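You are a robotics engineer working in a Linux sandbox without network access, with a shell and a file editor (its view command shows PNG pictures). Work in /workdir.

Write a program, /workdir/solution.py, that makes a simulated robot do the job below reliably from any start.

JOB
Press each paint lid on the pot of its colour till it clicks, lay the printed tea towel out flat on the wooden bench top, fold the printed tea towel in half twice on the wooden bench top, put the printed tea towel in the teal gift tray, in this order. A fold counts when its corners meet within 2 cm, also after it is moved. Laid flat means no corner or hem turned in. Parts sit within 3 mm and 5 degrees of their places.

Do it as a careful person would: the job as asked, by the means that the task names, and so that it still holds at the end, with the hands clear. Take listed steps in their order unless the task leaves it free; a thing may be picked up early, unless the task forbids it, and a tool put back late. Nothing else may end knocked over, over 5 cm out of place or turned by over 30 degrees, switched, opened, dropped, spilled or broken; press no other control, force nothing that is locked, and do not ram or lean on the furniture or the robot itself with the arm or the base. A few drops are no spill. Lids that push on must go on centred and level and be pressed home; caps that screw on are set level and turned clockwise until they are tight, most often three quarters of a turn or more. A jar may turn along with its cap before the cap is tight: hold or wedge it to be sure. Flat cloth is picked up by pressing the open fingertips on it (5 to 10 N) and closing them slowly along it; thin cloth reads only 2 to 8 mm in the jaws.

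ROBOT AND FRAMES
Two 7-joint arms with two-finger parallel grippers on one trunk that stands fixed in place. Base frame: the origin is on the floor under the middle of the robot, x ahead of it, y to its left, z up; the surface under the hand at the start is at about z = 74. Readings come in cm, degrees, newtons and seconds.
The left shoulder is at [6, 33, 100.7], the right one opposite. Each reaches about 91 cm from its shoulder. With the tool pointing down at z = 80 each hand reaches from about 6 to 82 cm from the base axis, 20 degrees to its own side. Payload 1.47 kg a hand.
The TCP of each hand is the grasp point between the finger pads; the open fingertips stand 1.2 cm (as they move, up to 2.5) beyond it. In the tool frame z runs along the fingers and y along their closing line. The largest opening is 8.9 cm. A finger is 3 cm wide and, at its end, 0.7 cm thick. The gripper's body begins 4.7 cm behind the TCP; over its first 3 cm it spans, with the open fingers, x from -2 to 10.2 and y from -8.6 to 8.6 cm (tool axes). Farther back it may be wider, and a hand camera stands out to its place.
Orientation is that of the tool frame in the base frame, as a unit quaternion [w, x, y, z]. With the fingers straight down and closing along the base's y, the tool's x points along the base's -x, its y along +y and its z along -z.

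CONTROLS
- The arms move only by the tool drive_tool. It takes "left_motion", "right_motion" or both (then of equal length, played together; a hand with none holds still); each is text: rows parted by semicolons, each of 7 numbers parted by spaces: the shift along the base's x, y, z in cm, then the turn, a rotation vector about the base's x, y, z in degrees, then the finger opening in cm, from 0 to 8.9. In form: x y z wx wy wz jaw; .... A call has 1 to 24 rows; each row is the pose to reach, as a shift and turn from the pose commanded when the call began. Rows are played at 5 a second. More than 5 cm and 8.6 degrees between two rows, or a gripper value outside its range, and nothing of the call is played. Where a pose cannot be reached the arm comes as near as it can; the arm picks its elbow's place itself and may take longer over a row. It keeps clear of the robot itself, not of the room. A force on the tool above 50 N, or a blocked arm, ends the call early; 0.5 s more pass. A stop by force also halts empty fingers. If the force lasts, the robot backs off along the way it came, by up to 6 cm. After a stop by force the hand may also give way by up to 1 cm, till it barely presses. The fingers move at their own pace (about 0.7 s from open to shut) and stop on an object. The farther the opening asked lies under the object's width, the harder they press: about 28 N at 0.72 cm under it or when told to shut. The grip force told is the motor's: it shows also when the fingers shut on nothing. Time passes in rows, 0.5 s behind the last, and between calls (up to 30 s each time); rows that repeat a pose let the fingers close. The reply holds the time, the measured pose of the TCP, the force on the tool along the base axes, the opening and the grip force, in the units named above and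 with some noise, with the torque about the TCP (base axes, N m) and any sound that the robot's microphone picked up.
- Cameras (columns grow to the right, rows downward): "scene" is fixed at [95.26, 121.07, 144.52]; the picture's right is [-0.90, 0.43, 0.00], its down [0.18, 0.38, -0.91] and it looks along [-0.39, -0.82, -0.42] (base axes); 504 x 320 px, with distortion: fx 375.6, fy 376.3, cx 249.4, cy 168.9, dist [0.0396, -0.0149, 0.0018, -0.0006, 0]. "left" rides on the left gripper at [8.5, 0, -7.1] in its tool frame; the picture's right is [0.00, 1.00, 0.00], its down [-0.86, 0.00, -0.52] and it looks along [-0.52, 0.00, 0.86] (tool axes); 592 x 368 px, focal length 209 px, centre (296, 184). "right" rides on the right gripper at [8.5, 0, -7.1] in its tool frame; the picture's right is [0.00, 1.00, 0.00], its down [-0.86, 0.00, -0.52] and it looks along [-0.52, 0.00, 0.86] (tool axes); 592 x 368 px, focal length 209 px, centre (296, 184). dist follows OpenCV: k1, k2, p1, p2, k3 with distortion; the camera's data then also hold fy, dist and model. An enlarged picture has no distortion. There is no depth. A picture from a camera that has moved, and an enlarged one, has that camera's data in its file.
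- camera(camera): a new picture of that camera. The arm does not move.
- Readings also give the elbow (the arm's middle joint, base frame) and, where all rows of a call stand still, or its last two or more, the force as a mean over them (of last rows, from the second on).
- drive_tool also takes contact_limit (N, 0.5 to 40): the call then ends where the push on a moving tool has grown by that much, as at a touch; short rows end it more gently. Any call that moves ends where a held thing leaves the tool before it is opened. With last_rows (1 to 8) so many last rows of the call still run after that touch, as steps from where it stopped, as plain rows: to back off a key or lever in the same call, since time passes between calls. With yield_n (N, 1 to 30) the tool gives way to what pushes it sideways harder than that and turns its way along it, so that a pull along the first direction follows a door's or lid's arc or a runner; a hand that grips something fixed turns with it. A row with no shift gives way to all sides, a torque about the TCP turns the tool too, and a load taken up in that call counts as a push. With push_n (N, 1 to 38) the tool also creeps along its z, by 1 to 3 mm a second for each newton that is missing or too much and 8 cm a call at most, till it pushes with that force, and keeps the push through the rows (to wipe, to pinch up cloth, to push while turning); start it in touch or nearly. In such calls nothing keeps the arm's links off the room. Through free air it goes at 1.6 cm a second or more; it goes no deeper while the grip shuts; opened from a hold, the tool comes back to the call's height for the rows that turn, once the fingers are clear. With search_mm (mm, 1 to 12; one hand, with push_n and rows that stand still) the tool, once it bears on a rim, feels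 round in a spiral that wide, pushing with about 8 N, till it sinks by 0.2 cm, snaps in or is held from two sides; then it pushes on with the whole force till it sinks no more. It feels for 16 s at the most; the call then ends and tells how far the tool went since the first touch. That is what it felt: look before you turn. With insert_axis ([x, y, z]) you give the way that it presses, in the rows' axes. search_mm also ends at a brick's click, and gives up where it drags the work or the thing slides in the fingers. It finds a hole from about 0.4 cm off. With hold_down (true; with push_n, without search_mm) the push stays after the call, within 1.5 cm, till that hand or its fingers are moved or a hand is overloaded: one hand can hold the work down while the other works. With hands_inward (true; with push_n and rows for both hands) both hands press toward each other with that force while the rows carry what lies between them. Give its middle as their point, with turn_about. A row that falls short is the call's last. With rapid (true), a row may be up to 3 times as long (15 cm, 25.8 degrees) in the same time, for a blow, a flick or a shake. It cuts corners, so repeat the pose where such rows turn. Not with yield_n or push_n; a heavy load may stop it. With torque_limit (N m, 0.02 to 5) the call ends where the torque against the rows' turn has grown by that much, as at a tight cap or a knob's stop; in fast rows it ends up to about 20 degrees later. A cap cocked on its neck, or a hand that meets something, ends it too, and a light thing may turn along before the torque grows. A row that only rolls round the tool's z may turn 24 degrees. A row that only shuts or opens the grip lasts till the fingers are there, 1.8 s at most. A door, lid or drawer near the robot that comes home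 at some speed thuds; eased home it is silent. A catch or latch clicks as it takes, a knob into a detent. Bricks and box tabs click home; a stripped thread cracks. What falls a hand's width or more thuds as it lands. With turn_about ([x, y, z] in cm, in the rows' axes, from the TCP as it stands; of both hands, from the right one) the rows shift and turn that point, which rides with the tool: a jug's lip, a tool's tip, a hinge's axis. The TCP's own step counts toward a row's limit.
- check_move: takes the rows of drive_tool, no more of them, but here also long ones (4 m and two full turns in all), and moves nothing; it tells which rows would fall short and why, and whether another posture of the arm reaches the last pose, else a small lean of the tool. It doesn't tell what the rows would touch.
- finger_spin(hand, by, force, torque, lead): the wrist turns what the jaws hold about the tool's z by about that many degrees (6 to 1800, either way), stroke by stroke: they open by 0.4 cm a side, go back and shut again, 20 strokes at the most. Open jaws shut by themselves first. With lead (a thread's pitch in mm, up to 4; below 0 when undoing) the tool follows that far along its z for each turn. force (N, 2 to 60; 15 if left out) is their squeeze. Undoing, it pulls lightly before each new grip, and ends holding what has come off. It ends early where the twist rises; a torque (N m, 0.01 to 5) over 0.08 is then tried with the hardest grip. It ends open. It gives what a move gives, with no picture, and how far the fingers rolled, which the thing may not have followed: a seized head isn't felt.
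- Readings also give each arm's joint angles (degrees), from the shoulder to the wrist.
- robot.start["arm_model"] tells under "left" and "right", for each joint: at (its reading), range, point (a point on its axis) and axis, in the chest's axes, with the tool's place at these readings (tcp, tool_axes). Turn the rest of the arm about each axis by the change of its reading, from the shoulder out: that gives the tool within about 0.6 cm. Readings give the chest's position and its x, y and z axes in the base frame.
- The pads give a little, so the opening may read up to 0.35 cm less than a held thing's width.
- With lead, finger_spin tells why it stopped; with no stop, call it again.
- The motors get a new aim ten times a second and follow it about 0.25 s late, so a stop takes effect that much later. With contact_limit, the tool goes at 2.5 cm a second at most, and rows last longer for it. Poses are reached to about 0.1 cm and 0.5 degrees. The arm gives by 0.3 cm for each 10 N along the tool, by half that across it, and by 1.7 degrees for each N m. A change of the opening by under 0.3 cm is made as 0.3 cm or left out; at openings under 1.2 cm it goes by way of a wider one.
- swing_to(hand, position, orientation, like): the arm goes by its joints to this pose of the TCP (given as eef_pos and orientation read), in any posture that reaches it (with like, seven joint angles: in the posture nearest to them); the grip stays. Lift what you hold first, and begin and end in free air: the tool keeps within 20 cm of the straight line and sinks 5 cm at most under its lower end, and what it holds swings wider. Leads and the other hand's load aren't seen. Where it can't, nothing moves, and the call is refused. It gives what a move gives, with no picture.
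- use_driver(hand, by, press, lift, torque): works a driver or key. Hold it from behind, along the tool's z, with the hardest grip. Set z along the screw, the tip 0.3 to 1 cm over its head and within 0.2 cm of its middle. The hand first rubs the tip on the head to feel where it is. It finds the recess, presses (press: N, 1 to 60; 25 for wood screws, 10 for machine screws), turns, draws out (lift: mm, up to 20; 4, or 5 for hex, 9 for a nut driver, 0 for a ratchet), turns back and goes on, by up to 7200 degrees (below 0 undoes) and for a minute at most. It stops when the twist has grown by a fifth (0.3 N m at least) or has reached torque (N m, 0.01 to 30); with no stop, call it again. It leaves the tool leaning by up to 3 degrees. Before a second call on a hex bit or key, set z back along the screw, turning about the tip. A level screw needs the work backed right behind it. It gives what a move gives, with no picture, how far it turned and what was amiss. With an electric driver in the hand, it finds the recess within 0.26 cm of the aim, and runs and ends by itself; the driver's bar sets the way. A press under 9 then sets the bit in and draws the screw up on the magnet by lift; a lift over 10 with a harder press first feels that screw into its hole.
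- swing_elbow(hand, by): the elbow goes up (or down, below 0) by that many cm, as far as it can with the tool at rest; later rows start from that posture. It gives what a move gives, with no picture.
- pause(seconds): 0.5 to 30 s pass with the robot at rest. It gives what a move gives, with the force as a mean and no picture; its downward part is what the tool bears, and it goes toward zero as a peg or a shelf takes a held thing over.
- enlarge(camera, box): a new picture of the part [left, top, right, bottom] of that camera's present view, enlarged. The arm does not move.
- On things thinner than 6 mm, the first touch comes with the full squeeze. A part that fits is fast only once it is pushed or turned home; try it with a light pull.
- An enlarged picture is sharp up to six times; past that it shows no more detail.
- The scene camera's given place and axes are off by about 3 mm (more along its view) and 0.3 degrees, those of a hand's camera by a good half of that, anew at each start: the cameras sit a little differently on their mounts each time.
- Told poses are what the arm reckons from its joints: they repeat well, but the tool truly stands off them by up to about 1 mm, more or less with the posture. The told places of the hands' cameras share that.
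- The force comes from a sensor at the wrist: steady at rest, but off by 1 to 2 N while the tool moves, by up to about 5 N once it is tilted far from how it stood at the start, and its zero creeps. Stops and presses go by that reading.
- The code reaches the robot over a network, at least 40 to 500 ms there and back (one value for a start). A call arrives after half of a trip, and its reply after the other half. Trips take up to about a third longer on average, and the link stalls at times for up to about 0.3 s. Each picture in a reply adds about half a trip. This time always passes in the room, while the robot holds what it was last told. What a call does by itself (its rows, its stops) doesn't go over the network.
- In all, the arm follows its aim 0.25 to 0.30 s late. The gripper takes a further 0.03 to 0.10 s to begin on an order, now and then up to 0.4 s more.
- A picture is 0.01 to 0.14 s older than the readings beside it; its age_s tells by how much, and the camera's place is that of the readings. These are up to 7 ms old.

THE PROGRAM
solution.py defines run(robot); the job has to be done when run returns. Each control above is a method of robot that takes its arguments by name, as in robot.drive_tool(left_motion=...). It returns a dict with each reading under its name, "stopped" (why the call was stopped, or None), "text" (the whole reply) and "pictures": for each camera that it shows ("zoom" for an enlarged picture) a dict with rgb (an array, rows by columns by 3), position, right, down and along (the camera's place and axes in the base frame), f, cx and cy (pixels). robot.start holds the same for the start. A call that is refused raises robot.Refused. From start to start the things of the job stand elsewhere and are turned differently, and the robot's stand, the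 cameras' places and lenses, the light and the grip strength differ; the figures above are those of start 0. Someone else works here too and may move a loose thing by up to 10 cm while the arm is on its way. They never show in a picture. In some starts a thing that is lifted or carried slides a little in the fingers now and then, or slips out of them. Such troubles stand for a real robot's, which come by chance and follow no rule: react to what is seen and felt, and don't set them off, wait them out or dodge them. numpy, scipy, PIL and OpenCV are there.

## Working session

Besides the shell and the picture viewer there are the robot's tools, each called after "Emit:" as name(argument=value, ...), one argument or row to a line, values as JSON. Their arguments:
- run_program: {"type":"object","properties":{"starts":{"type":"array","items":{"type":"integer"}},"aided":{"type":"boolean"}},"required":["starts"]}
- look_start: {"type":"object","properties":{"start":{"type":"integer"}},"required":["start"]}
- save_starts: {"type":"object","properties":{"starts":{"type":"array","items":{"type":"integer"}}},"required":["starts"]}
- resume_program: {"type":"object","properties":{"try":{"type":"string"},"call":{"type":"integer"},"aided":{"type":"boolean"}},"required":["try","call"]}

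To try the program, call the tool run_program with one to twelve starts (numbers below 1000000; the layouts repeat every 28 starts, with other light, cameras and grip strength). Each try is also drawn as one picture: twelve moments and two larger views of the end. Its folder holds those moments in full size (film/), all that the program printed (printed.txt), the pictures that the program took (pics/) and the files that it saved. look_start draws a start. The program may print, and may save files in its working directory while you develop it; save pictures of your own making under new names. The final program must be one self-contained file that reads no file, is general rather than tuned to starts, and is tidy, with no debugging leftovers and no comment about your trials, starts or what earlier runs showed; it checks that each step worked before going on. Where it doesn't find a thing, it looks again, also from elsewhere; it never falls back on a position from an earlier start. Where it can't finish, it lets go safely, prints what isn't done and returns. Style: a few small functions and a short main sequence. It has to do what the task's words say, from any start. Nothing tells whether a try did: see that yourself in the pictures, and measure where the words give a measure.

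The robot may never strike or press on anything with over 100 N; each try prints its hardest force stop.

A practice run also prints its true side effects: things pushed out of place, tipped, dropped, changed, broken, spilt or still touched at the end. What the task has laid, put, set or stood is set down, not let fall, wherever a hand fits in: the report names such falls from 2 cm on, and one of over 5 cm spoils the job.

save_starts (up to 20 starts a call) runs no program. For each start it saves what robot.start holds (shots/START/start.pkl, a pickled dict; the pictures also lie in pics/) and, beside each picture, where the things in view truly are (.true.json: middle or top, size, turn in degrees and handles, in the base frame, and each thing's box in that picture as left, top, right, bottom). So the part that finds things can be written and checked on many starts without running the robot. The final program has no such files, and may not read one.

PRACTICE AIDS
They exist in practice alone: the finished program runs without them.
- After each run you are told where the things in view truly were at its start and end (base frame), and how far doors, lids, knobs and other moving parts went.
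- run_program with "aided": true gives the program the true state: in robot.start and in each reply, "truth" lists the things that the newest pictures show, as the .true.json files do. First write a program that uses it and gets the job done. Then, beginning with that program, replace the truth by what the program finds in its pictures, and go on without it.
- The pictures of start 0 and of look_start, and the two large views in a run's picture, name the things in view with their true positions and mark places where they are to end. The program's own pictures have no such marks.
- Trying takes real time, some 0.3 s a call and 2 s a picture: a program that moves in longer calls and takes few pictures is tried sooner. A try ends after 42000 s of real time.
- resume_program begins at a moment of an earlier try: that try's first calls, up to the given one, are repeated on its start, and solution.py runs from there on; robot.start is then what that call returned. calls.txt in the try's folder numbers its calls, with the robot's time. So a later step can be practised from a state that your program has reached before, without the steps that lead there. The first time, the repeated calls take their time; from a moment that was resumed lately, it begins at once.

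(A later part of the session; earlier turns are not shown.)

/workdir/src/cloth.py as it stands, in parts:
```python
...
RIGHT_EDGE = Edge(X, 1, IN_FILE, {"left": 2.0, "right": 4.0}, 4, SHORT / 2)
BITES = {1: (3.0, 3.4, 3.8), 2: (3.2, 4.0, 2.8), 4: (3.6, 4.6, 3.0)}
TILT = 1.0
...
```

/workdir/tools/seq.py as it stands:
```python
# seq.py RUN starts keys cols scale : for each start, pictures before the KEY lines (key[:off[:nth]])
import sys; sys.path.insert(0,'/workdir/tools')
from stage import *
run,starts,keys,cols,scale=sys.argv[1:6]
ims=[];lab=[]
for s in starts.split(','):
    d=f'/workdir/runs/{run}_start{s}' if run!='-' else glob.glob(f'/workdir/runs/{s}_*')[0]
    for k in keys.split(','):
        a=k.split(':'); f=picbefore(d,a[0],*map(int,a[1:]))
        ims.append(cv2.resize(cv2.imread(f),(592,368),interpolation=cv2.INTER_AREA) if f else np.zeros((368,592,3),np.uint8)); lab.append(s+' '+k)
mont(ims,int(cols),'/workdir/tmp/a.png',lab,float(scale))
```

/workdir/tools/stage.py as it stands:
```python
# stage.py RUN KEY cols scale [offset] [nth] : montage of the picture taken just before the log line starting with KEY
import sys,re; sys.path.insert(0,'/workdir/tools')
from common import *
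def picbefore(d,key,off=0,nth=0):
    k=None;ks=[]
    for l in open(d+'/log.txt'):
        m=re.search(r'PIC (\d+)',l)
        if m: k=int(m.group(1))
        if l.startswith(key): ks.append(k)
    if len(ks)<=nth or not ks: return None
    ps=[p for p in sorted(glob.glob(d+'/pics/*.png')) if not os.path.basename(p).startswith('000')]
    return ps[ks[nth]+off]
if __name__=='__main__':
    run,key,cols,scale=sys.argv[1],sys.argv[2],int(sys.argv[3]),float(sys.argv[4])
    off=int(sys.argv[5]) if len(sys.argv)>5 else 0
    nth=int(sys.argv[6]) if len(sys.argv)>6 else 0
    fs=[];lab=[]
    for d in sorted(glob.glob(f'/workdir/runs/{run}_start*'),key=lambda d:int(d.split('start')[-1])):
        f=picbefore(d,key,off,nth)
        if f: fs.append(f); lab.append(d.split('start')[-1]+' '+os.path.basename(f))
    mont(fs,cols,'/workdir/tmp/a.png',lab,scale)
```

Emit:
run_program(
  starts=[1,4,7,13,20,24,25,27,2,18,32,53],
  aided=true,
)

```text
start 1: the program ran to its end; ended at 498 s after 274 calls; force stops 1, the hardest at 56 N; side effects: tea towel is still touched; picture: runs/013_start1/film.png
truly, at the start (base frame, cm): red paint lid middle [42.4, -52.3, 75.5], turned -168.0 degrees; yellow paint lid middle [56.9, -65.4, 74.6], turned -110.0 degrees; green paint lid middle [33.5, -46.1, 74.6], turned -35.0 degrees; blue paint lid middle [44.1, -61.1, 74.6], turned 162.0 degrees; orange paint lid middle [50.0, -47.0, 75.5], turned 10.0 degrees; black paint lid middle [43.1, -36.4, 74.6], turned -105.0 degrees; printed tea towel middle [77.2, 37.0, 76.0], its own corners [[81.7, 43.6, 74.1], [74.3, 42.7, 74.1], [78.6, 38.8, 74.8], [80.2, 42.9, 75.3]], 21% lying open; wooden bench top top [72.3, -12.8, 74.0], turned 90.0 degrees; towel tray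 top [44.8, 27.6, 74.4], turned -88.0 degrees; teal gift tray middle [44.8, 27.6, 75.7], turned -88.0 degrees; lid board middle [46.3, -49.8, 74.4], turned -90.0 degrees
truly, at the end (base frame, cm): red paint lid middle [42.4, -52.3, 75.5], turned -168.0 degrees; yellow paint lid middle [56.9, -65.4, 74.6], turned -110.0 degrees; green paint lid middle [33.5, -46.1, 74.6], turned -35.0 degrees; blue paint lid middle [44.1, -61.1, 74.6], turned 162.0 degrees; orange paint lid middle [50.0, -47.0, 75.5], turned 10.0 degrees; black paint lid middle [43.3, -36.5, 74.6], turned -110.0 degrees; printed tea towel middle [59.9, -19.0, 76.7], its own corners [[72.6, -33.6, 93.2], [60.1, -26.8, 74.1], [35.8, -8.7, 74.1], [46.2, -22.7, 74.3]], 32% lying open; wooden bench top top [72.3, -12.8, 74.0], turned 90.0 degrees; towel tray top [44.8, 27.6, 74.4], turned -88.0 degrees; paint set middle [65.3, -48.8, 76.1], turned -90.0 degrees; lid board middle [46.3, -49.8, 74.4], turned -90.0 degrees; teal gift tray middle [44.8, 27.6, 75.7], turned -88.0 degrees

start 4: the program ran to its end; ended at 371 s after 180 calls; force stops 0; side effects: none; picture: runs/013_start4/film.png
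truly, at the start (base frame, cm): red paint lid middle [57.3, -68.1, 74.6], turned 81.0 degrees; yellow paint lid middle [45.7, -68.9, 74.6], turned -160.0 degrees; green paint lid middle [34.9, -58.0, 75.5], turned 90.0 degrees; blue paint lid middle [51.5, -39.7, 74.6], turned -115.0 degrees; orange paint lid middle [50.6, -51.9, 75.5], turned 167.0 degrees; black paint lid middle [41.9, -59.1, 75.5], turned -93.0 degrees; printed tea towel middle [67.7, 31.5, 76.0], its own corners [[72.5, 37.9, 74.1], [65.1, 37.4, 74.1], [69.1, 33.1, 74.7], [71.0, 37.3, 75.3]], 21% lying open; wooden bench top top [67.3, -17.8, 74.0], turned 90.0 degrees; towel tray top [40.8, 24.3, 74.4], turned -94.0 degrees; lid board middle [41.3, -54.8, 74.4], turned -90.0 degrees; teal gift tray middle [40.8, 24.3, 75.7], turned -94.0 degrees; paint set middle [60.3, -53.8, 76.1], turned -90.0 degrees
truly, at the end (base frame, cm): red paint lid middle [57.3, -68.1, 74.6], turned 81.0 degrees; yellow paint lid middle [45.7, -68.9, 74.6], turned -160.0 degrees; green paint lid middle [34.9, -58.0, 75.5], turned 90.0 degrees; blue paint lid middle [51.5, -39.7, 74.6], turned -115.0 degrees; orange paint lid middle [50.6, -51.9, 75.5], turned 167.0 degrees; black paint lid middle [41.9, -59.1, 75.5], turned -93.0 degrees; printed tea towel middle [38.5, 23.1, 75.4], its own corners [[40.5, 32.0, 74.6], [47.7, 34.7, 74.5], [48.1, 35.4, 75.0], [48.6, 22.5, 74.5]], 26% lying open; wooden bench top top [67.3, -17.8, 74.0], turned 90.0 degrees; towel tray top [40.8, 24.3, 74.4], turned -94.0 degrees; teal gift tray middle [40.8, 24.3, 75.7], turned -94.0 degrees; lid board middle [41.3, -54.8, 74.4], turned -90.0 degrees

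start 7: the program ran to its end; ended at 401 s after 214 calls; force stops 0; side effects: none; picture: runs/013_start7/film.png
truly, at the start (base frame, cm): red paint lid middle [56.6, -78.6, 74.6], turned 113.0 degrees; yellow paint lid middle [36.3, -53.1, 74.6], turned 44.0 degrees; green paint lid middle [43.4, -80.9, 74.6], turned 101.0 degrees; blue paint lid middle [45.4, -61.9, 75.5], turned 69.0 degrees; orange paint lid middle [35.4, -60.8, 75.5], turned 28.0 degrees; black paint lid middle [30.8, -71.1, 75.1], turned 17.0 degrees; printed tea towel middle [69.6, 17.8, 76.0], its own corners [[73.3, 24.8, 74.1], [66.1, 23.2, 74.1], [70.7, 19.8, 74.8], [71.8, 24.1, 75.3]], 21% lying open; wooden bench top top [67.3, -27.8, 74.0], turned 90.0 degrees; towel tray top [42.1, 11.2, 74.4], turned -91.0 degrees; teal gift tray middle [42.1, 11.2, 75.7], turned -91.0 degrees; lid board middle [41.3, -64.8, 74.4], turned -90.0 degrees
truly, at the end (base frame, cm): red paint lid middle [56.6, -78.6, 74.6], turned 113.0 degrees; yellow paint lid middle [36.3, -53.1, 74.6], turned 44.0 degrees; green paint lid middle [43.4, -80.9, 74.6], turned 101.0 degrees; blue paint lid middle [45.4, -61.9, 75.5], turned 69.0 degrees; orange paint lid middle [35.4, -60.8, 75.5], turned 28.0 degrees; black paint lid middle [30.8, -71.1, 75.1], turned 17.0 degrees; printed tea towel middle [51.5, -43.7, 76.2], its own corners [[42.4, -36.1, 74.9], [49.1, -43.1, 74.1], [51.9, -37.9, 74.1], [49.2, -35.0, 74.6]], 20% lying open; wooden bench top top [67.3, -27.8, 74.0], turned 90.0 degrees; paint set middle [60.3, -63.8, 76.1], turned -90.0 degrees; teal gift tray middle [42.1, 11.2, 75.7], turned -91.0 degrees; lid board middle [41.3, -64.8, 74.4], turned -90.0 degrees

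start 13: the program ran to its end; ended at 270 s after 155 calls; force stops 0; side effects: none; picture: runs/013_start13/film.png
truly, at the start (base frame, cm): red paint lid middle [44.7, -54.9, 74.6], turned -45.0 degrees; yellow paint lid middle [22.2, -28.9, 74.6], turned -169.0 degrees; green paint lid middle [29.9, -46.0, 75.5], turned -41.0 degrees; blue paint lid middle [31.4, -27.4, 74.6], turned 94.0 degrees; orange paint lid middle [29.5, -53.0, 74.6], turned 85.0 degrees; black paint lid middle [32.6, -37.2, 75.5], turned -173.0 degrees; printed tea towel middle [63.6, 40.9, 76.0], its own corners [[66.8, 48.2, 74.1], [59.8, 46.0, 74.1], [64.6, 42.9, 74.8], [65.5, 47.3, 75.3]], 21% lying open; wooden bench top top [62.3, -2.8, 74.0], turned 90.0 degrees; towel tray top [36.1, 39.4, 74.4], turned -94.0 degrees; teal gift tray middle [36.1, 39.4, 75.7], turned -94.0 degrees; lid board middle [36.3, -39.8, 74.4], turned -90.0 degrees
truly, at the end (base frame, cm): red paint lid middle [44.7, -54.9, 74.6], turned -45.0 degrees; yellow paint lid middle [22.2, -28.9, 74.6], turned -169.0 degrees; green paint lid middle [29.9, -46.0, 75.5], turned -41.0 degrees; blue paint lid middle [31.4, -27.4, 74.6], turned 94.0 degrees; orange paint lid middle [29.5, -53.0, 74.6], turned 85.0 degrees; black paint lid middle [32.6, -37.2, 75.5], turned -173.0 degrees; printed tea towel middle [35.7, 38.8, 75.2], its own corners [[32.2, 34.7, 74.5], [43.3, 48.3, 76.3], [45.7, 50.0, 75.6], [45.8, 49.6, 75.4]], 26% lying open; wooden bench top top [62.3, -2.8, 74.0], turned 90.0 degrees; towel tray top [36.1, 39.4, 74.4], turned -94.0 degrees; teal gift tray middle [36.1, 39.4, 75.7], turned -94.0 degrees; lid board middle [36.3, -39.8, 74.4], turned -90.0 degrees

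start 20: the program ran to its end; ended at 335 s after 189 calls; force stops 0; side effects: none; picture: runs/013_start20/film.png
truly, at the start (base frame, cm): red paint lid middle [38.6, -46.7, 75.5], turned 157.0 degrees; yellow paint lid middle [27.2, -64.2, 74.6], turned 158.0 degrees; green paint lid middle [45.4, -44.8, 75.3], turned 11.0 degrees; blue paint lid middle [43.3, -54.0, 75.5], turned 9.0 degrees; orange paint lid middle [26.3, -47.2, 75.3], turned -168.0 degrees; black paint lid middle [23.5, -57.1, 74.6], turned -3.0 degrees; printed tea towel middle [62.5, 30.0, 76.0], its own corners [[67.8, 36.0, 74.1], [60.4, 36.1, 74.1], [64.1, 31.7, 74.8], [66.2, 35.6, 75.3]], 21% lying open; wooden bench top top [62.3, -12.8, 74.0], turned 90.0 degrees; towel tray top [34.6, 30.4, 74.4], turned -91.0 degrees; lid board middle [36.3, -49.8, 74.4], turned -90.0 degrees; teal gift tray middle [34.6, 30.4, 75.7], turned -91.0 degrees
truly, at the end (base frame, cm): red paint lid middle [38.6, -46.7, 75.5], turned 157.0 degrees; yellow paint lid middle [27.2, -64.2, 74.6], turned 158.0 degrees; green paint lid middle [45.4, -44.8, 75.3], turned 11.0 degrees; blue paint lid middle [43.3, -54.0, 75.5], turned 9.0 degrees; orange paint lid middle [26.3, -47.2, 75.3], turned -168.0 degrees; black paint lid middle [23.5, -57.1, 74.6], turned -3.0 degrees; printed tea towel middle [33.1, 28.0, 75.3], its own corners [[42.4, 42.6, 74.5], [43.7, 31.7, 74.6], [43.5, 32.0, 74.5], [42.3, 41.6, 74.9]], 28% lying open; wooden bench top top [62.3, -12.8, 74.0], turned 90.0 degrees; towel tray top [34.6, 30.4, 74.4], turned -91.0 degrees; teal gift tray middle [34.6, 30.4, 75.7], turned -91.0 degrees; lid board middle [36.3, -49.8, 74.4], turned -90.0 degrees

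start 24: the program ran to its end; ended at 317 s after 179 calls; force stops 1, the hardest at 65 N; side effects: none; picture: runs/013_start24/film.png
truly, at the start (base frame, cm): red paint lid middle [43.4, -45.1, 75.5], turned -151.0 degrees; yellow paint lid middle [27.1, -66.1, 74.6], turned 152.0 degrees; green paint lid middle [30.4, -48.8, 75.5], turned 130.0 degrees; blue paint lid middle [49.6, -63.5, 74.6], turned -60.0 degrees; orange paint lid middle [27.2, -42.2, 75.1], turned -1.0 degrees; black paint lid middle [36.3, -62.8, 74.6], turned -109.0 degrees; printed tea towel middle [63.2, 34.3, 76.0], its own corners [[67.9, 40.7, 74.1], [60.5, 40.2, 74.1], [64.6, 36.1, 74.8], [66.4, 40.2, 75.3]], 21% lying open; wooden bench top top [62.3, -12.8, 74.0], turned 90.0 degrees; towel tray top [35.1, 28.4, 74.4], turned -92.0 degrees; teal gift tray middle [35.1, 28.4, 75.7], turned -92.0 degrees; lid board middle [37.6, -48.7, 74.4], turned -86.0 degrees; paint set middle [55.3, -48.8, 76.1], turned -90.0 degrees
truly, at the end (base frame, cm): red paint lid middle [43.4, -45.1, 75.5], turned -151.0 degrees; yellow paint lid middle [27.1, -66.1, 74.6], turned 152.0 degrees; green paint lid middle [30.4, -48.8, 75.5], turned 130.0 degrees; blue paint lid middle [49.6, -63.5, 74.6], turned -60.0 degrees; orange paint lid middle [27.2, -42.2, 75.1], turned -1.0 degrees; black paint lid middle [36.3, -62.8, 74.6], turned -109.0 degrees; printed tea towel middle [33.8, 27.4, 74.9], its own corners [[42.6, 39.8, 74.5], [29.4, 30.4, 74.8], [42.7, 38.5, 75.5], [43.0, 39.2, 74.9]], 26% lying open; wooden bench top top [62.3, -12.8, 74.0], turned 90.0 degrees; towel tray top [35.1, 28.4, 74.4], turned -92.0 degrees; teal gift tray middle [35.1, 28.4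, 75.7], turned -92.0 degrees; lid board middle [37.6, -48.7, 74.4], turned -86.0 degrees

start 25: the program ran to its end; ended at 219 s after 139 calls; force stops 0; side effects: none; picture: runs/013_start25/film.png
truly, at the start (base frame, cm): red paint lid middle [54.8, -43.3, 75.5], turned -3.0 degrees; yellow paint lid middle [40.5, -25.8, 74.6], turned -162.0 degrees; green paint lid middle [47.1, -43.0, 75.5], turned 147.0 degrees; blue paint lid middle [49.2, -54.5, 74.6], turned -170.0 degrees; orange paint lid middle [41.4, -56.8, 74.6], turned 84.0 degrees; black paint lid middle [40.8, -46.7, 75.3], turned 82.0 degrees; printed tea towel middle [76.2, 46.7, 76.0], its own corners [[81.1, 53.1, 74.1], [73.6, 52.7, 74.1], [77.7, 48.5, 74.8], [79.5, 52.5, 75.3]], 21% lying open; wooden bench top top [72.3, -2.8, 74.0], turned 90.0 degrees; towel tray top [44.9, 37.5, 74.4], turned -88.0 degrees; lid board middle [46.3, -39.8, 74.4], turned -90.0 degrees; teal gift tray middle [44.9, 37.5, 75.7], turned -88.0 degrees; paint set middle [65.3, -38.8, 76.1], turned -90.0 degrees
truly, at the end (base frame, cm): red paint lid middle [54.8, -43.3, 75.5], turned -3.0 degrees; yellow paint lid middle [40.5, -25.8, 74.6], turned -162.0 degrees; green paint lid middle [47.1, -43.0, 75.5], turned 147.0 degrees; blue paint lid middle [49.2, -54.5, 74.6], turned -170.0 degrees; orange paint lid middle [41.4, -56.8, 74.6], turned 84.0 degrees; black paint lid middle [40.8, -46.7, 75.3], turned 82.0 degrees; printed tea towel middle [42.7, 31.2, 76.3], its own corners [[43.7, 29.8, 74.7], [51.7, 48.8, 74.5], [35.0, 27.1, 78.0], [36.8, 15.4, 78.3]], 26% lying open; wooden bench top top [72.3, -2.8, 74.0], turned 90.0 degrees; towel tray top [44.9, 37.5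, 74.4], turned -88.0 degrees; teal gift tray middle [44.9, 37.5, 75.7], turned -88.0 degrees; lid board middle [46.3, -39.8, 74.4], turned -90.0 degrees

start 27: the program ran to its end; ended at 337 s after 180 calls; force stops 0; side effects: none; picture: runs/013_start27/film.png
truly, at the start (base frame, cm): red paint lid middle [34.8, -36.2, 74.6], turned -83.0 degrees; yellow paint lid middle [43.3, -57.4, 75.2], turned -153.0 degrees; green paint lid middle [36.7, -56.8, 75.1], turned 102.0 degrees; blue paint lid middle [52.8, -54.6, 75.5], turned 87.0 degrees; orange paint lid middle [52.1, -45.6, 75.5], turned 80.0 degrees; black paint lid middle [66.6, -63.4, 74.6], turned 56.0 degrees; printed tea towel middle [75.0, 35.4, 76.0], its own corners [[80.6, 41.1, 74.1], [73.2, 41.6, 74.1], [76.7, 36.9, 74.8], [79.0, 40.8, 75.2]], 21% lying open; wooden bench top top [72.3, -12.8, 74.0], turned 90.0 degrees; towel tray top [45.1, 26.6, 74.4], turned -93.0 degrees; lid board middle [46.3, -49.8, 74.4], turned -90.0 degrees; paint set middle [65.3, -48.8, 76.1], turned -90.0 degrees; teal gift tray middle [45.1, 26.6, 75.7], turned -93.0 degrees
truly, at the end (base frame, cm): red paint lid middle [34.8, -36.2, 74.6], turned -83.0 degrees; yellow paint lid middle [43.3, -57.4, 75.2], turned -153.0 degrees; green paint lid middle [36.7, -56.8, 75.1], turned 102.0 degrees; blue paint lid middle [52.8, -54.6, 75.5], turned 87.0 degrees; orange paint lid middle [52.1, -45.6, 75.5], turned 80.0 degrees; black paint lid middle [66.6, -63.4, 74.6], turned 56.0 degrees; printed tea towel middle [42.9, 22.9, 75.7], its own corners [[51.4, 38.2, 75.0], [52.1, 36.0, 74.5], [35.8, 15.2, 77.5], [48.6, 16.2, 74.5]], 25% lying open; wooden bench top top [72.3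, -12.8, 74.0], turned 90.0 degrees; towel tray top [45.1, 26.6, 74.4], turned -93.0 degrees; teal gift tray middle [45.1, 26.6, 75.7], turned -93.0 degrees; lid board middle [46.3, -49.8, 74.4], turned -90.0 degrees; paint set middle [65.3, -48.8, 76.1], turned -90.0 degrees

start 2: the program ran to its end; ended at 599 s after 325 calls; force stops 1, the hardest at 57 N; side effects: tea towel is still touched; picture: runs/013_start2/film.png
truly, at the start (base frame, cm): red paint lid middle [26.0, -60.3, 75.2], turned 143.0 degrees; yellow paint lid middle [38.0, -43.4, 74.6], turned -95.0 degrees; green paint lid middle [26.8, -41.7, 74.6], turned 40.0 degrees; blue paint lid middle [32.7, -57.0, 75.5], turned 116.0 degrees; orange paint lid middle [43.4, -58.9, 75.5], turned -80.0 degrees; black paint lid middle [30.3, -72.3, 74.6], turned 141.0 degrees; printed tea towel middle [63.6, 24.0, 76.0], its own corners [[70.3, 28.4, 74.1], [63.1, 30.4, 74.1], [65.6, 25.1, 74.8], [68.6, 28.4, 75.2]], 21% lying open; wooden bench top top [62.3, -22.8, 74.0], turned 90.0 degrees; towel tray top [36.3, 16.3, 74.4], turned -92.0 degrees; teal gift tray middle [36.3, 16.3, 75.7], turned -92.0 degrees; lid board middle [36.3, -59.8, 74.4], turned -90.0 degrees; paint set middle [55.3, -58.8, 76.1], turned -90.0 degrees
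truly, at the end (base frame, cm): red paint lid middle [26.0, -60.3, 75.2], turned 143.0 degrees; yellow paint lid middle [52.3, -58.7, 78.0], turned -98.0 degrees; green paint lid middle [52.3, -64.1, 78.0], turned 39.0 degrees; blue paint lid middle [32.7, -57.0, 75.5], turned 116.0 degrees; orange paint lid middle [43.4, -58.9, 75.5], turned -80.0 degrees; black paint lid middle [30.3, -72.3, 74.6], turned 141.0 degrees; printed tea towel middle [54.2, -31.1, 77.5], its own corners [[62.1, -42.1, 88.4], [52.2, -31.8, 76.0], [30.9, -26.2, 75.4], [52.4, -13.3, 75.5]], 35% lying open; wooden bench top top [62.3, -22.8, 74.0], turned 90.0 degrees; towel tray top [36.3, 16.3, 74.4], turned -92.0 degrees; paint set middle [55.0, -58.7, 76.1], turned -90.0 degrees; lid board middle [36.3, -59.8, 74.4], turned -90.0 degrees; teal gift tray middle [36.3, 16.3, 75.7], turned -92.0 degrees

start 18: the program ran to its end; ended at 562 s after 267 calls; force stops 0; side effects: tea towel is still touched; picture: runs/013_start18/film.png
truly, at the start (base frame, cm): red paint lid middle [53.4, -44.2, 74.6], turned -120.0 degrees; yellow paint lid middle [51.8, -64.5, 75.5], turned -77.0 degrees; green paint lid middle [36.7, -58.8, 75.1], turned 150.0 degrees; blue paint lid middle [39.2, -77.7, 74.6], turned -121.0 degrees; orange paint lid middle [45.3, -69.0, 75.5], turned -90.0 degrees; black paint lid middle [53.3, -81.5, 74.6], turned -90.0 degrees; printed tea towel middle [72.6, 19.2, 76.0], its own corners [[79.5, 23.2, 74.1], [72.5, 25.7, 74.1], [74.6, 20.3, 74.8], [77.9, 23.3, 75.2]], 21% lying open; wooden bench top top [72.3, -27.8, 74.0], turned 90.0 degrees; towel tray top [46.3, 12.8, 74.4], turned -94.0 degrees; teal gift tray middle [46.3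, 12.8, 75.7], turned -94.0 degrees; lid board middle [46.3, -64.8, 74.4], turned -90.0 degrees
truly, at the end (base frame, cm): red paint lid middle [62.7, -58.1, 78.0], turned -121.0 degrees; yellow paint lid middle [51.8, -64.5, 75.5], turned -77.0 degrees; green paint lid middle [36.7, -58.8, 75.1], turned 150.0 degrees; blue paint lid middle [39.2, -77.7, 74.6], turned -121.0 degrees; orange paint lid middle [45.3, -69.0, 75.5], turned -90.0 degrees; black paint lid middle [53.3, -81.5, 74.6], turned -90.0 degrees; printed tea towel middle [38.2, -35.4, 70.9], its own corners [[65.3, -41.1, 74.1], [37.0, -24.7, 75.6], [31.5, -25.5, 51.7], [32.3, -41.1, 60.1]], 30% lying open; wooden bench top top [72.3, -27.8, 74.0], turned 90.0 degrees; towel tray top [46.3, 12.8, 74.4], turned -94.0 degrees; paint set middle [65.4, -63.5, 76.1], turned -90.0 degrees; lid board middle [46.3, -64.8, 74.4], turned -90.0 degrees

start 32: the program ran to its end; ended at 263 s after 108 calls; force stops 3, the hardest at 94 N; side effects: none; picture: runs/013_start32/film.png
truly, at the start (base frame, cm): red paint lid middle [57.3, -68.1, 74.6], turned 81.0 degrees; yellow paint lid middle [45.7, -68.9, 74.6], turned -160.0 degrees; green paint lid middle [34.9, -58.0, 75.5], turned 90.0 degrees; blue paint lid middle [51.5, -39.7, 74.6], turned -115.0 degrees; orange paint lid middle [50.6, -51.9, 75.5], turned 167.0 degrees; black paint lid middle [41.9, -59.1, 75.5], turned -94.0 degrees; printed tea towel middle [67.7, 31.5, 76.0], its own corners [[72.5, 37.9, 74.1], [65.1, 37.4, 74.1], [69.2, 33.1, 74.7], [71.0, 37.3, 75.3]], 21% lying open; wooden bench top top [67.3, -17.8, 74.0], turned 90.0 degrees; towel tray top [40.8, 24.3, 74.4], turned -94.0 degrees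; teal gift tray middle [40.8, 24.3, 75.7], turned -94.0 degrees; lid board middle [41.3, -54.8, 74.4], turned -90.0 degrees
truly, at the end (base frame, cm): red paint lid middle [57.3, -68.1, 74.6], turned 81.0 degrees; yellow paint lid middle [45.7, -68.9, 74.6], turned -160.0 degrees; green paint lid middle [34.9, -58.0, 75.5], turned 90.0 degrees; blue paint lid middle [51.5, -39.7, 74.6], turned -115.0 degrees; orange paint lid middle [50.6, -51.9, 75.5], turned 167.0 degrees; black paint lid middle [41.9, -59.1, 75.5], turned -94.0 degrees; printed tea towel middle [41.1, -18.0, 74.9], its own corners [[30.1, -2.2, 75.2], [31.6, -1.6, 75.2], [57.5, -30.2, 74.2], [32.0, -34.5, 75.3]], 44% lying open; wooden bench top top [67.3, -17.8, 74.0], turned 90.0 degrees; towel tray top [40.8, 24.3, 74.4], turned -94.0 degrees; teal gift tray middle [40.8, 24.3, 75.7], turned -94.0 degrees

start 53: the program ran to its end; ended at 483 s after 254 calls; force stops 0; side effects: none; picture: runs/013_start53/film.png
truly, at the start (base frame, cm): red paint lid middle [54.8, -43.3, 75.5], turned -3.0 degrees; yellow paint lid middle [40.5, -25.8, 74.6], turned -162.0 degrees; green paint lid middle [47.1, -43.0, 75.5], turned 147.0 degrees; blue paint lid middle [49.2, -54.5, 74.6], turned -170.0 degrees; orange paint lid middle [41.4, -56.8, 74.6], turned 84.0 degrees; black paint lid middle [40.8, -46.7, 75.3], turned 82.0 degrees; printed tea towel middle [76.2, 46.7, 76.0], its own corners [[81.1, 53.1, 74.1], [73.6, 52.7, 74.1], [77.7, 48.5, 74.8], [79.5, 52.5, 75.3]], 21% lying open; wooden bench top top [72.3, -2.8, 74.0], turned 90.0 degrees; towel tray top [44.9, 37.5, 74.4], turned -88.0 degrees; teal gift tray middle [44.9, 37.5, 75.7], turned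 -88.0 degrees; lid board middle [46.3, -39.8, 74.4], turned -90.0 degrees; paint set middle [65.3, -38.8, 76.1], turned -90.0 degrees
truly, at the end (base frame, cm): yellow paint lid middle [46.7, -29.5, 74.6], turned 58.0 degrees; green paint lid middle [47.1, -43.0, 75.5], turned 147.0 degrees; orange paint lid middle [41.4, -56.8, 74.6], turned 84.0 degrees; black paint lid middle [40.8, -46.7, 75.3], turned 82.0 degrees; printed tea towel middle [46.9, -0.5, 74.3], its own corners [[57.3, 17.3, 76.2], [57.6, -16.1, 74.5], [59.4, -16.9, 74.6], [58.1, 17.2, 74.1]], 51% lying open; wooden bench top top [72.3, -2.8, 74.0], turned 90.0 degrees; towel tray top [44.9, 37.5, 74.4], turned -88.0 degrees; paint set middle [65.3, -38.8, 76.1], turned -90.0 degrees; teal gift tray middle [44.9, 37.5, 75.7], turned -88.0 degrees; lid board middle [46.3, -39.8, 74.4], turned -90.0 degrees
```

```bash
cd /workdir; python tools/cs.py 013; grep -H VARIANT runs/013_*/log.txt | sed 's/runs.013_start//;s/.log.txt:VARIANT//;s/1: (3.0, 3.4, 3.8), //' | tr '\n' ' '
```

```text
1: @44 F T53 c0.17 E35 c0.24 U33.3/0.4/-0.01 @124 V(F n0 0.89) T51 c0.24 E17 c0.48 @188 !stopped in row 1 (right hand): the held thing left! @200 V(F n0 0.3) T48 c0.19 E26 c0.24 U30.7/4.6/0.08 @282 V(F n2 1.0) H1T(0.24 0.19) @313 V(T n2 1.0) H1T(0.29 0.19) @344 FOLD1[1.1,1.3] H2T(0.29 0.19) @372 FOLD2[4.0] @379 !a hand fell short ! T47 c0.19 E28 c0.17 U32.1/4.4/0.07 @465 V(F n1 0.66) @497 TimeoutError: cap
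2: @96 V(F n0 0.21) @126 F T54 c0.2 E19 c0.12 E18 c0.2 U29.0/8.4/0.21 @218 V(F n2 0.92) H1T(0.16 0.27) @250 V(F n2 1.0) H1T(0.23 0.23) @284 V(F n2 1.0) H1T(0.23 0.23) @316 FOLD1[1.1,1.2] H2T(0.35 0.94) @347 FOLD2[4.6] @353 !a hand fell short ! T46 c0.31 E24 c0.23 U27.4/19.4/0.07 @437 V(F n1 0.65) T54 c0.2 E25 c0.23 U29.6/5.6/0.13 @520 V(F n2 0.87) H1T(0.2 0.2) @552 V(F n1 0.99) T48 @598 TimeoutError: cap
4: @45 F T55 c0.28 E26 c0.28 U31.1/8.3/-0.21 @142 V(F n2 0.97) H1T(0.28 0.24) @181 V(F n2 1.0) H1T(0.28 0.2) @220 V(F n2 1.0) H1T(0.28 0.28) @261 FOLD1[1.5,1.5] H2F(0.2 0.6) H2T(0.28 0.48) @327 FOLD2[3.1] H4T(0.32 0.28) @369 TRAY[12.9]
7: @9 V(F n0 0.21) @40 F T57 c0.11 T56 c0.25 E29 c0.25 U30.9/5.8/-0.16 @132 V(F n2 0.99) H1T(0.25 0.29) @162 V(F n2 1.0) H1T(0.25 0.21) @196 V(F n2 1.0) H1T(0.25 0.29) @226 FOLD1[1.4,1.4] H2T(0.68 0.68) @255 FOLD2[2.2] @263 !a hand fell short ! @295 !the towel is not to be seen ! @337 !the towel is not to be seen ! @388 !the towel is not to be seen !
13: @42 F T50 c0.32 E27 c0.29 U31.5/4.9/0.09 @132 V(F n2 0.79) H1T(0.24 0.29) @165 V(T n2 1.0) H1T(0.29 0.19) @198 FOLD1[0.7,1.2] H2T(0.35 0.29) @233 FOLD2[4.5] H4T(0.64 0.32) @270 TRAY[0.5,3.0]
18: @33 !red the fingers did not get the lid! @92 V(F n0 0.21) @124 F T56 c0.26 E31 c0.19 U32.1/4.3/-0.08 @211 V(F n2 0.97) H1T(0.29 0.26) @246 V(F n1 0.94) T56 c0.26 E24 c0.19 U29.3/6.3/0.14 @334 V(F n0 0.71) T52 c0.19 E26 c0.16 U32.1/5.6/-0.08 @425 V(F n0 0.73) T53 c0.26 E26 c0.16 U30.6/5.8/0.12 @516 V(F n2 0.84) H1T(0.16 0.26) @537 !stopped in row 7 (left hand): the held thing left ! @562 TimeoutError: cap
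20: @40 F T55 c0.29 E28 c0.29 U33.3/0.4/0.02 @121 V(F n0 0.72) T51 c0.29 E23 c0.29 U28.3/4.7/0.09 @205 V(F n2 0.84) H1T(0.19 0.19) @238 V(T n2 1.0) H1T(0.29 0.19) @268 FOLD1[0.6,1.4] H2T(0.61 0.32) @300 FOLD2[2.0] H4T(0.32 0.32) @334 TRAY[11.0]
24: @14 V(F n0 0.21) @45 F T52 c0.23 E30 c0.2 U32.1/7.6/-0.15 @133 V(F n2 1.0) H1T(0.23 0.23) @168 V(T n2 1.0) H1T(0.2 0.29) @202 FOLD1[0.7,1.3] H2T(0.23 0.2) @237 FOLD2[3.4] H4F(0.2 0.32) H4F(0.23 0.29) H4T(0.29 0.4) @315 TRAY[16.2]
25: @43 F T49 c0.2 E27 c0.23 U34.1/8.6/-0.02 @131 V(T n2 0.99) H1T(0.23 0.23) @159 FOLD1[1.3,2.1] H2T(0.23 1.16) @186 FOLD2[3.1] H4T(0.96 0.32) @218 TRAY[9.7,11.8]
27: @46 F T54 c0.19 E30 c0.19 U32.1/9.9/-0.21 @134 V(F n2 1.0) H1T(0.25 0.28) @171 V(F n2 1.0) H1T(0.25 0.25) @205 V(T n2 1.0) H1T(0.25 0.25) @239 FOLD1[1.3,2.3] H2T(0.19 0.59) @275 FOLD2[1.0,1.2] H4F(0.15 0.31) H4T(0.19 0.31) @336 TRAY[2.4,13.2]
32: @10 V(F n0 0.21) @43 F T47 c0.27 E7 @100 !a hand fell short ! T47 c0.24 E12 @175 !stopped in row 16 (left hand): the force on the to! T50 c0.27 E13 @252 !stopped in row 17 (right hand): the force on the t! @260 !stopped in row 4 (right hand): the force on the to!
53: @42 F T50 c0.0 T50 c0.29 E18 c0.29 U21.5/11.0/0.02 @125 V(F n0 0.62) T47 c0.2 E23 c0.29 U26.7/9.0/-0.14 @201 V(F n0 0.71) T47 c0.0 T47 c0.33 E22 c0.99 U26.0/6.6/-0.06 @285 V(F n0 0.79) T52 c0.29 E35 c0.24 U33.3/0.0/-0.01 @375 V(F n0 0.86) T52 c0.24 E25 c0.2 U29.9/6.6/-0.14 @458 V(F n2 0.98) H1T(0.24 0.24) @482 TimeoutError: cap
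1 1.0 {2: (3.2, 4.0, 2.8), 4: (3.6, 4.6, 3.0)} 13 1.5 {2: (4.0, 2.8, 3.2), 4: (4.6, 3.0, 3.6)} 18 1.5 {2: (4.0, 2.8, 3.2), 4: (4.6, 3.0, 3.6)} 2 1.0 {2: (4.0, 2.8, 3.2), 4: (4.6, 3.0, 3.6)} 20 1.0 {2: (2.8, 3.2, 4.0), 4: (3.0, 3.6, 4.6)} 24 1.5 {2: (2.8, 3.2, 4.0), 4: (3.0, 3.6, 4.6)} 25 1.0 {2: (3.2, 4.0, 2.8), 4: (3.6, 4.6, 3.0)} 27 1.5 {2: (3.2, 4.0, 2.8), 4: (3.6, 4.6, 3.0)} 32 1.0 {2: (2.8, 3.2, 4.0), 4: (3.0, 3.6, 4.6)} 4 1.5 {2: (3.2, 4.0, 2.8), 4: (3.6, 4.6, 3.0)} 53 1.5 {2: (2.8, 3.2, 4.0), 4: (3.0, 3.6, 4.6)} 7 1.0 {2: (4.0, 2.8, 3.2), 4: (4.6, 3.0, 3.6)} 
```

```bash
cd /workdir && for s in 32 1 2 7 24; do echo == $s; grep -B2 "force on the tool\|^SETBACK a hand" runs/013_start$s/log.txt | grep -v "^SETBACK stopped\|PIC" | sed 's/np.float64//g' | cut -c1-300 | head -14; done
```

```text
== 32
EARS [40.03, 3.85] 7.47 [] [38.3, 33.6, 3.0, 0.4] [38.6, 36.1, 10.7, 9.1]
#39 [1050] t=100.7  r n=17 [43.74, -2.25, 85.86, 175.99, 0.99, -1.07] F[13.9, -8.3, 7.6] w4.05 j7=51 |   ['right hand out of reach, approached as far as the arm can: row 12 (row 12: the arm would meet the other arm; short by 2.1 cm and 7.0 degrees)']
SETBACK a hand fell short ['flatten', 'take_ear', 'take_corner', 'pinch', 'carry']
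--
EARS [45.22, 1.77] 12.3 [] [13.0, 1.8, 40.5, 37.3] [0.7, 14.4, 37.8, 41.5]
#69 [1708] t=175.9  r n=16 [45.19, 0.5, 77.94, 185.96, -0.81, 0.07] F[-8.1, 1.9, 1.6] w4.21 j7=61 |  stopped in row 16 (left hand): the force on the tool passed its limit at 57 N (the readings are from after the stop) (hand on the other arm); the commanded pose ['the left wrist leant on something, u
--
EARS [46.0, 4.74] 13.49 [] [4.2, 2.0, 40.6, 35.9] [16.4, 15.7, 37.5, 41.8]
#100 [2712] t=252.2  r n=17 [45.34, 4.16, 80.22, 195.87, 0.73, -1.06] F[-0.5, 0.4, 0.5] w4.24 j7=52 |  stopped in row 17 (right hand): the force on the tool passed its limit at 50 N (the readings are from after the stop); the commanded pose is now the measured on ['the left wrist leant on something,
--
#104 [2811] t=257.6  l n=1 [34.23, 0.72, 78.27, 186.08, -4.33, 1.61] F[-1.1, -3.4, -0.7] w3.97 j7=44 | r n=1 [46.33, 0.45, 84.77, 175.19, 0.82, 0.31] F[1.8, 3.7, 0.2] w4.08 j7=63 |   ['hardest press of base, trunk or arm so far: 49 N', 'stops so far: 4, the hardest at 57 N']
#105 [2814] t=258.7  l n=3 [34.37, 0.72, 78.36, 186.08, -3.88, 1.75] F[0.2, -3.1, 1.0] w3.97 j7=44 | r n=3 [46.24, 0.53, 85.71, 175.3, 0.81, 0.2] F[0.5, 3.3, -0.9] w4.08 j7=63 |   ['left hand out of reach, approached as far as the arm can: row 1 (row 1: the arm would meet the other arm; short by 3.2
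#106 [2817] t=260.4  l n=11 [37.43, 5.96, 88.19, 176.79, -4.21, 5.16] F[3.5, 2.5, 2.0] w8.88 j7=39 | r n=11 [47.85, -2.91, 92.97, 155.51, 2.32, 1.49] F[1.9, -1.0, 1.1] w8.88 j7=69 |  stopped in row 4 (right hand): the force on the tool passed its limit at 94 N (the readings are from after the stop) 
== 1
#86 [1680] t=179.5  r n=8 [53.07, 2.52, 75.32, 175.87, -1.52, -0.75] F[6.4, 0.5, 37.8] w4.20 j7=38 |   
PRESS {'right': (14.899999999999999)} [[0.2, 2.52, -0.06]]
#87 [1696] t=180.9  r n=7 [52.94, 1.43, 74.15, 175.41, -2.49, -2.08] F[0.1, -0.8, 1.8] w3.19 j7=38 |  stopped in row 4 (right hand): the force on the tool passed its limit at 56 N (the readings are from after the stop); the commanded pose is now the measured one ['stops so far: 1, the hardest at 56 
--
ENDS 4 3.6 [59.58, -20.52] [35.39, -19.36] TW [[58.7, -16.8, 75.2], [60.0, -17.7, 74.1], [59.3, -17.7, 74.6], [57.9, -20.7, 74.5]] 0.27 top 78.6
#213 [3649] t=379.4  l n=5 [57.78, -18.25, 83.15, 179.19, 11.51, 3.82] F[3.0, -1.6, -0.6] w4.85 j7=48 | r n=5 [39.34, -18.29, 82.1, 177.82, 0.81, 6.52] F[-3.1, 1.4, -0.1] w4.80 j7=15 |   ['left hand out of reach, approached as far as the arm can: row 2 (row 2: the arm would meet the other arm; short
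SETBACK a hand fell short ['put_in_tray', 'take_edge', 'pinch', 'carry']
== 2
LIDFIT green [26.69, -41.74, 74.48, -0.24, 2.59] 0.6800000071525574 {'name': 'green paint lid', 'centre': [26.8, -41.7, 74.6], 'size': [4.1, 4.1, 1.2], 'yaw': 40.0, 'tilt': 0, 'foot_top_z': [74.0, 75.2]}
#8 [44] t=15.7  r n=1 [26.68, -41.74, 79.54, 179.66, 0.11, 0.11] F[-0.4, -0.3, 0.1] w5.38 j7=-8 |   
#9 [53] t=19.4  r n=14 [26.72, -41.71, 73.76, 180.34, 0.11, 0.0] F[-0.3, 0.4, 1.5] w5.38 j7=-8 | {'contact_limit': 3.5} stopped in row 14 (right hand): the force on the tool changed by as much as was asked; the commanded pose now lies on the row's line, as far along as the tool g 
--
#19 [115] t=35.6  r n=1 [52.64, -64.17, 80.2, 179.89, 0.11, -0.11] F[0.1, -0.3, -0.4] w0.00 j7=-45 |   
#20 [118] t=36.6  r n=1 [52.68, -64.14, 80.46, 179.89, -0.11, 0.23] F[-0.1, 0.0, 0.1] w0.00 j7=-45 |   
#21 [126] t=39.2  r n=9 [52.67, -64.18, 78.68, 179.89, -0.23, 0.34] F[0.1, -0.3, 0.6] w0.00 j7=-46 | {'contact_limit': 4} stopped in row 9 (right hand): the force on the tool changed by as much as was asked; the commanded pose now lies on the row's line, as far along as the tool go 
--
INHAND yellow [-0.13, -0.08, 0.12, -0.35, 0.16] 0.6499999761581421 {'name': 'yellow paint lid', 'centre': [52.8, -58.7, 85.4], 'size': [4.1, 4.1, 1.2], 'yaw': -96.0, 'tilt': 1, 'foot_top_z': [84.8, 86.0]}
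#37 [197] t=59.6  r n=4 [52.65, -58.77, 78.84, 179.66, -0.11, 0.0] F[0.2, 0.0, 0.3] w4.06 j7=-41 |   
#38 [207] t=62.1  r n=10 [52.72, -58.8, 78.3, 179.66, -0.11, 0.0] F[-0.2, -0.4, 0.2] w4.06 j7=-41 | {'contact_limit': 3} stopped in row 9 (right hand): the force on the tool changed by as much as was asked; the commanded pose now lies on the row's line, as far along as the tool go 
--
#42 [310] t=83.3  r n=1 [52.66, -58.6, 80.1, 179.66, -0.23, 0.0] F[-0.3, 0.0, 0.0] w0.00 j7=-39 |   
#43 [312] t=84.1  r n=1 [52.66, -58.6, 80.42, 179.66, 0.23, -0.34] F[0.5, -0.1, -0.1] w0.00 j7=-39 |   
== 7
ENDS 4 4.6 [56.7, -26.66] [31.0, -27.86] TW [[56.7, -25.2, 74.8], [55.5, -26.8, 75.6], [55.4, -25.6, 75.1], [56.2, -25.4, 74.1]] 0.26 top 77.5
#153 [2154] t=263.2  l n=6 [54.96, -23.18, 83.57, 181.98, 20.09, 4.15] F[7.2, -2.7, 0.4] w5.79 j7=59 | r n=6 [34.66, -24.45, 82.47, 182.52, 0.27, 3.45] F[-5.6, 2.9, -0.8] w5.79 j7=2 |   ['left hand out of reach, approached as far as the arm can: row 2 (row 2: the arm would meet the other arm; short 
SETBACK a hand fell short ['put_in_tray', 'take_edge', 'pinch', 'carry']
== 24
Z_open 4.81 4.84
#149 [2169] t=271.0  l n=8 [55.63, -17.23, 74.69, 174.45, 12.1, 10.0] F[1.6, -0.5, 2.2] w2.75 j7=59 | r n=8 [37.17, -15.97, 74.35, 174.02, 1.03, 8.67] F[0.4, 0.3, 1.8] w3.76 j7=3 |  stopped in row 5 (right hand): the force on the tool passed its limit at 65 N (the readings are from after the stop) (
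```

```bash
cd /workdir && python tools/seq.py 013 1,2,4,7,13,20,24,25,27 Z_up2:-1,Z_up2:0,"LAID 2:-1","LAID 2:0" 4 0.56
```

```text
(no output)
```

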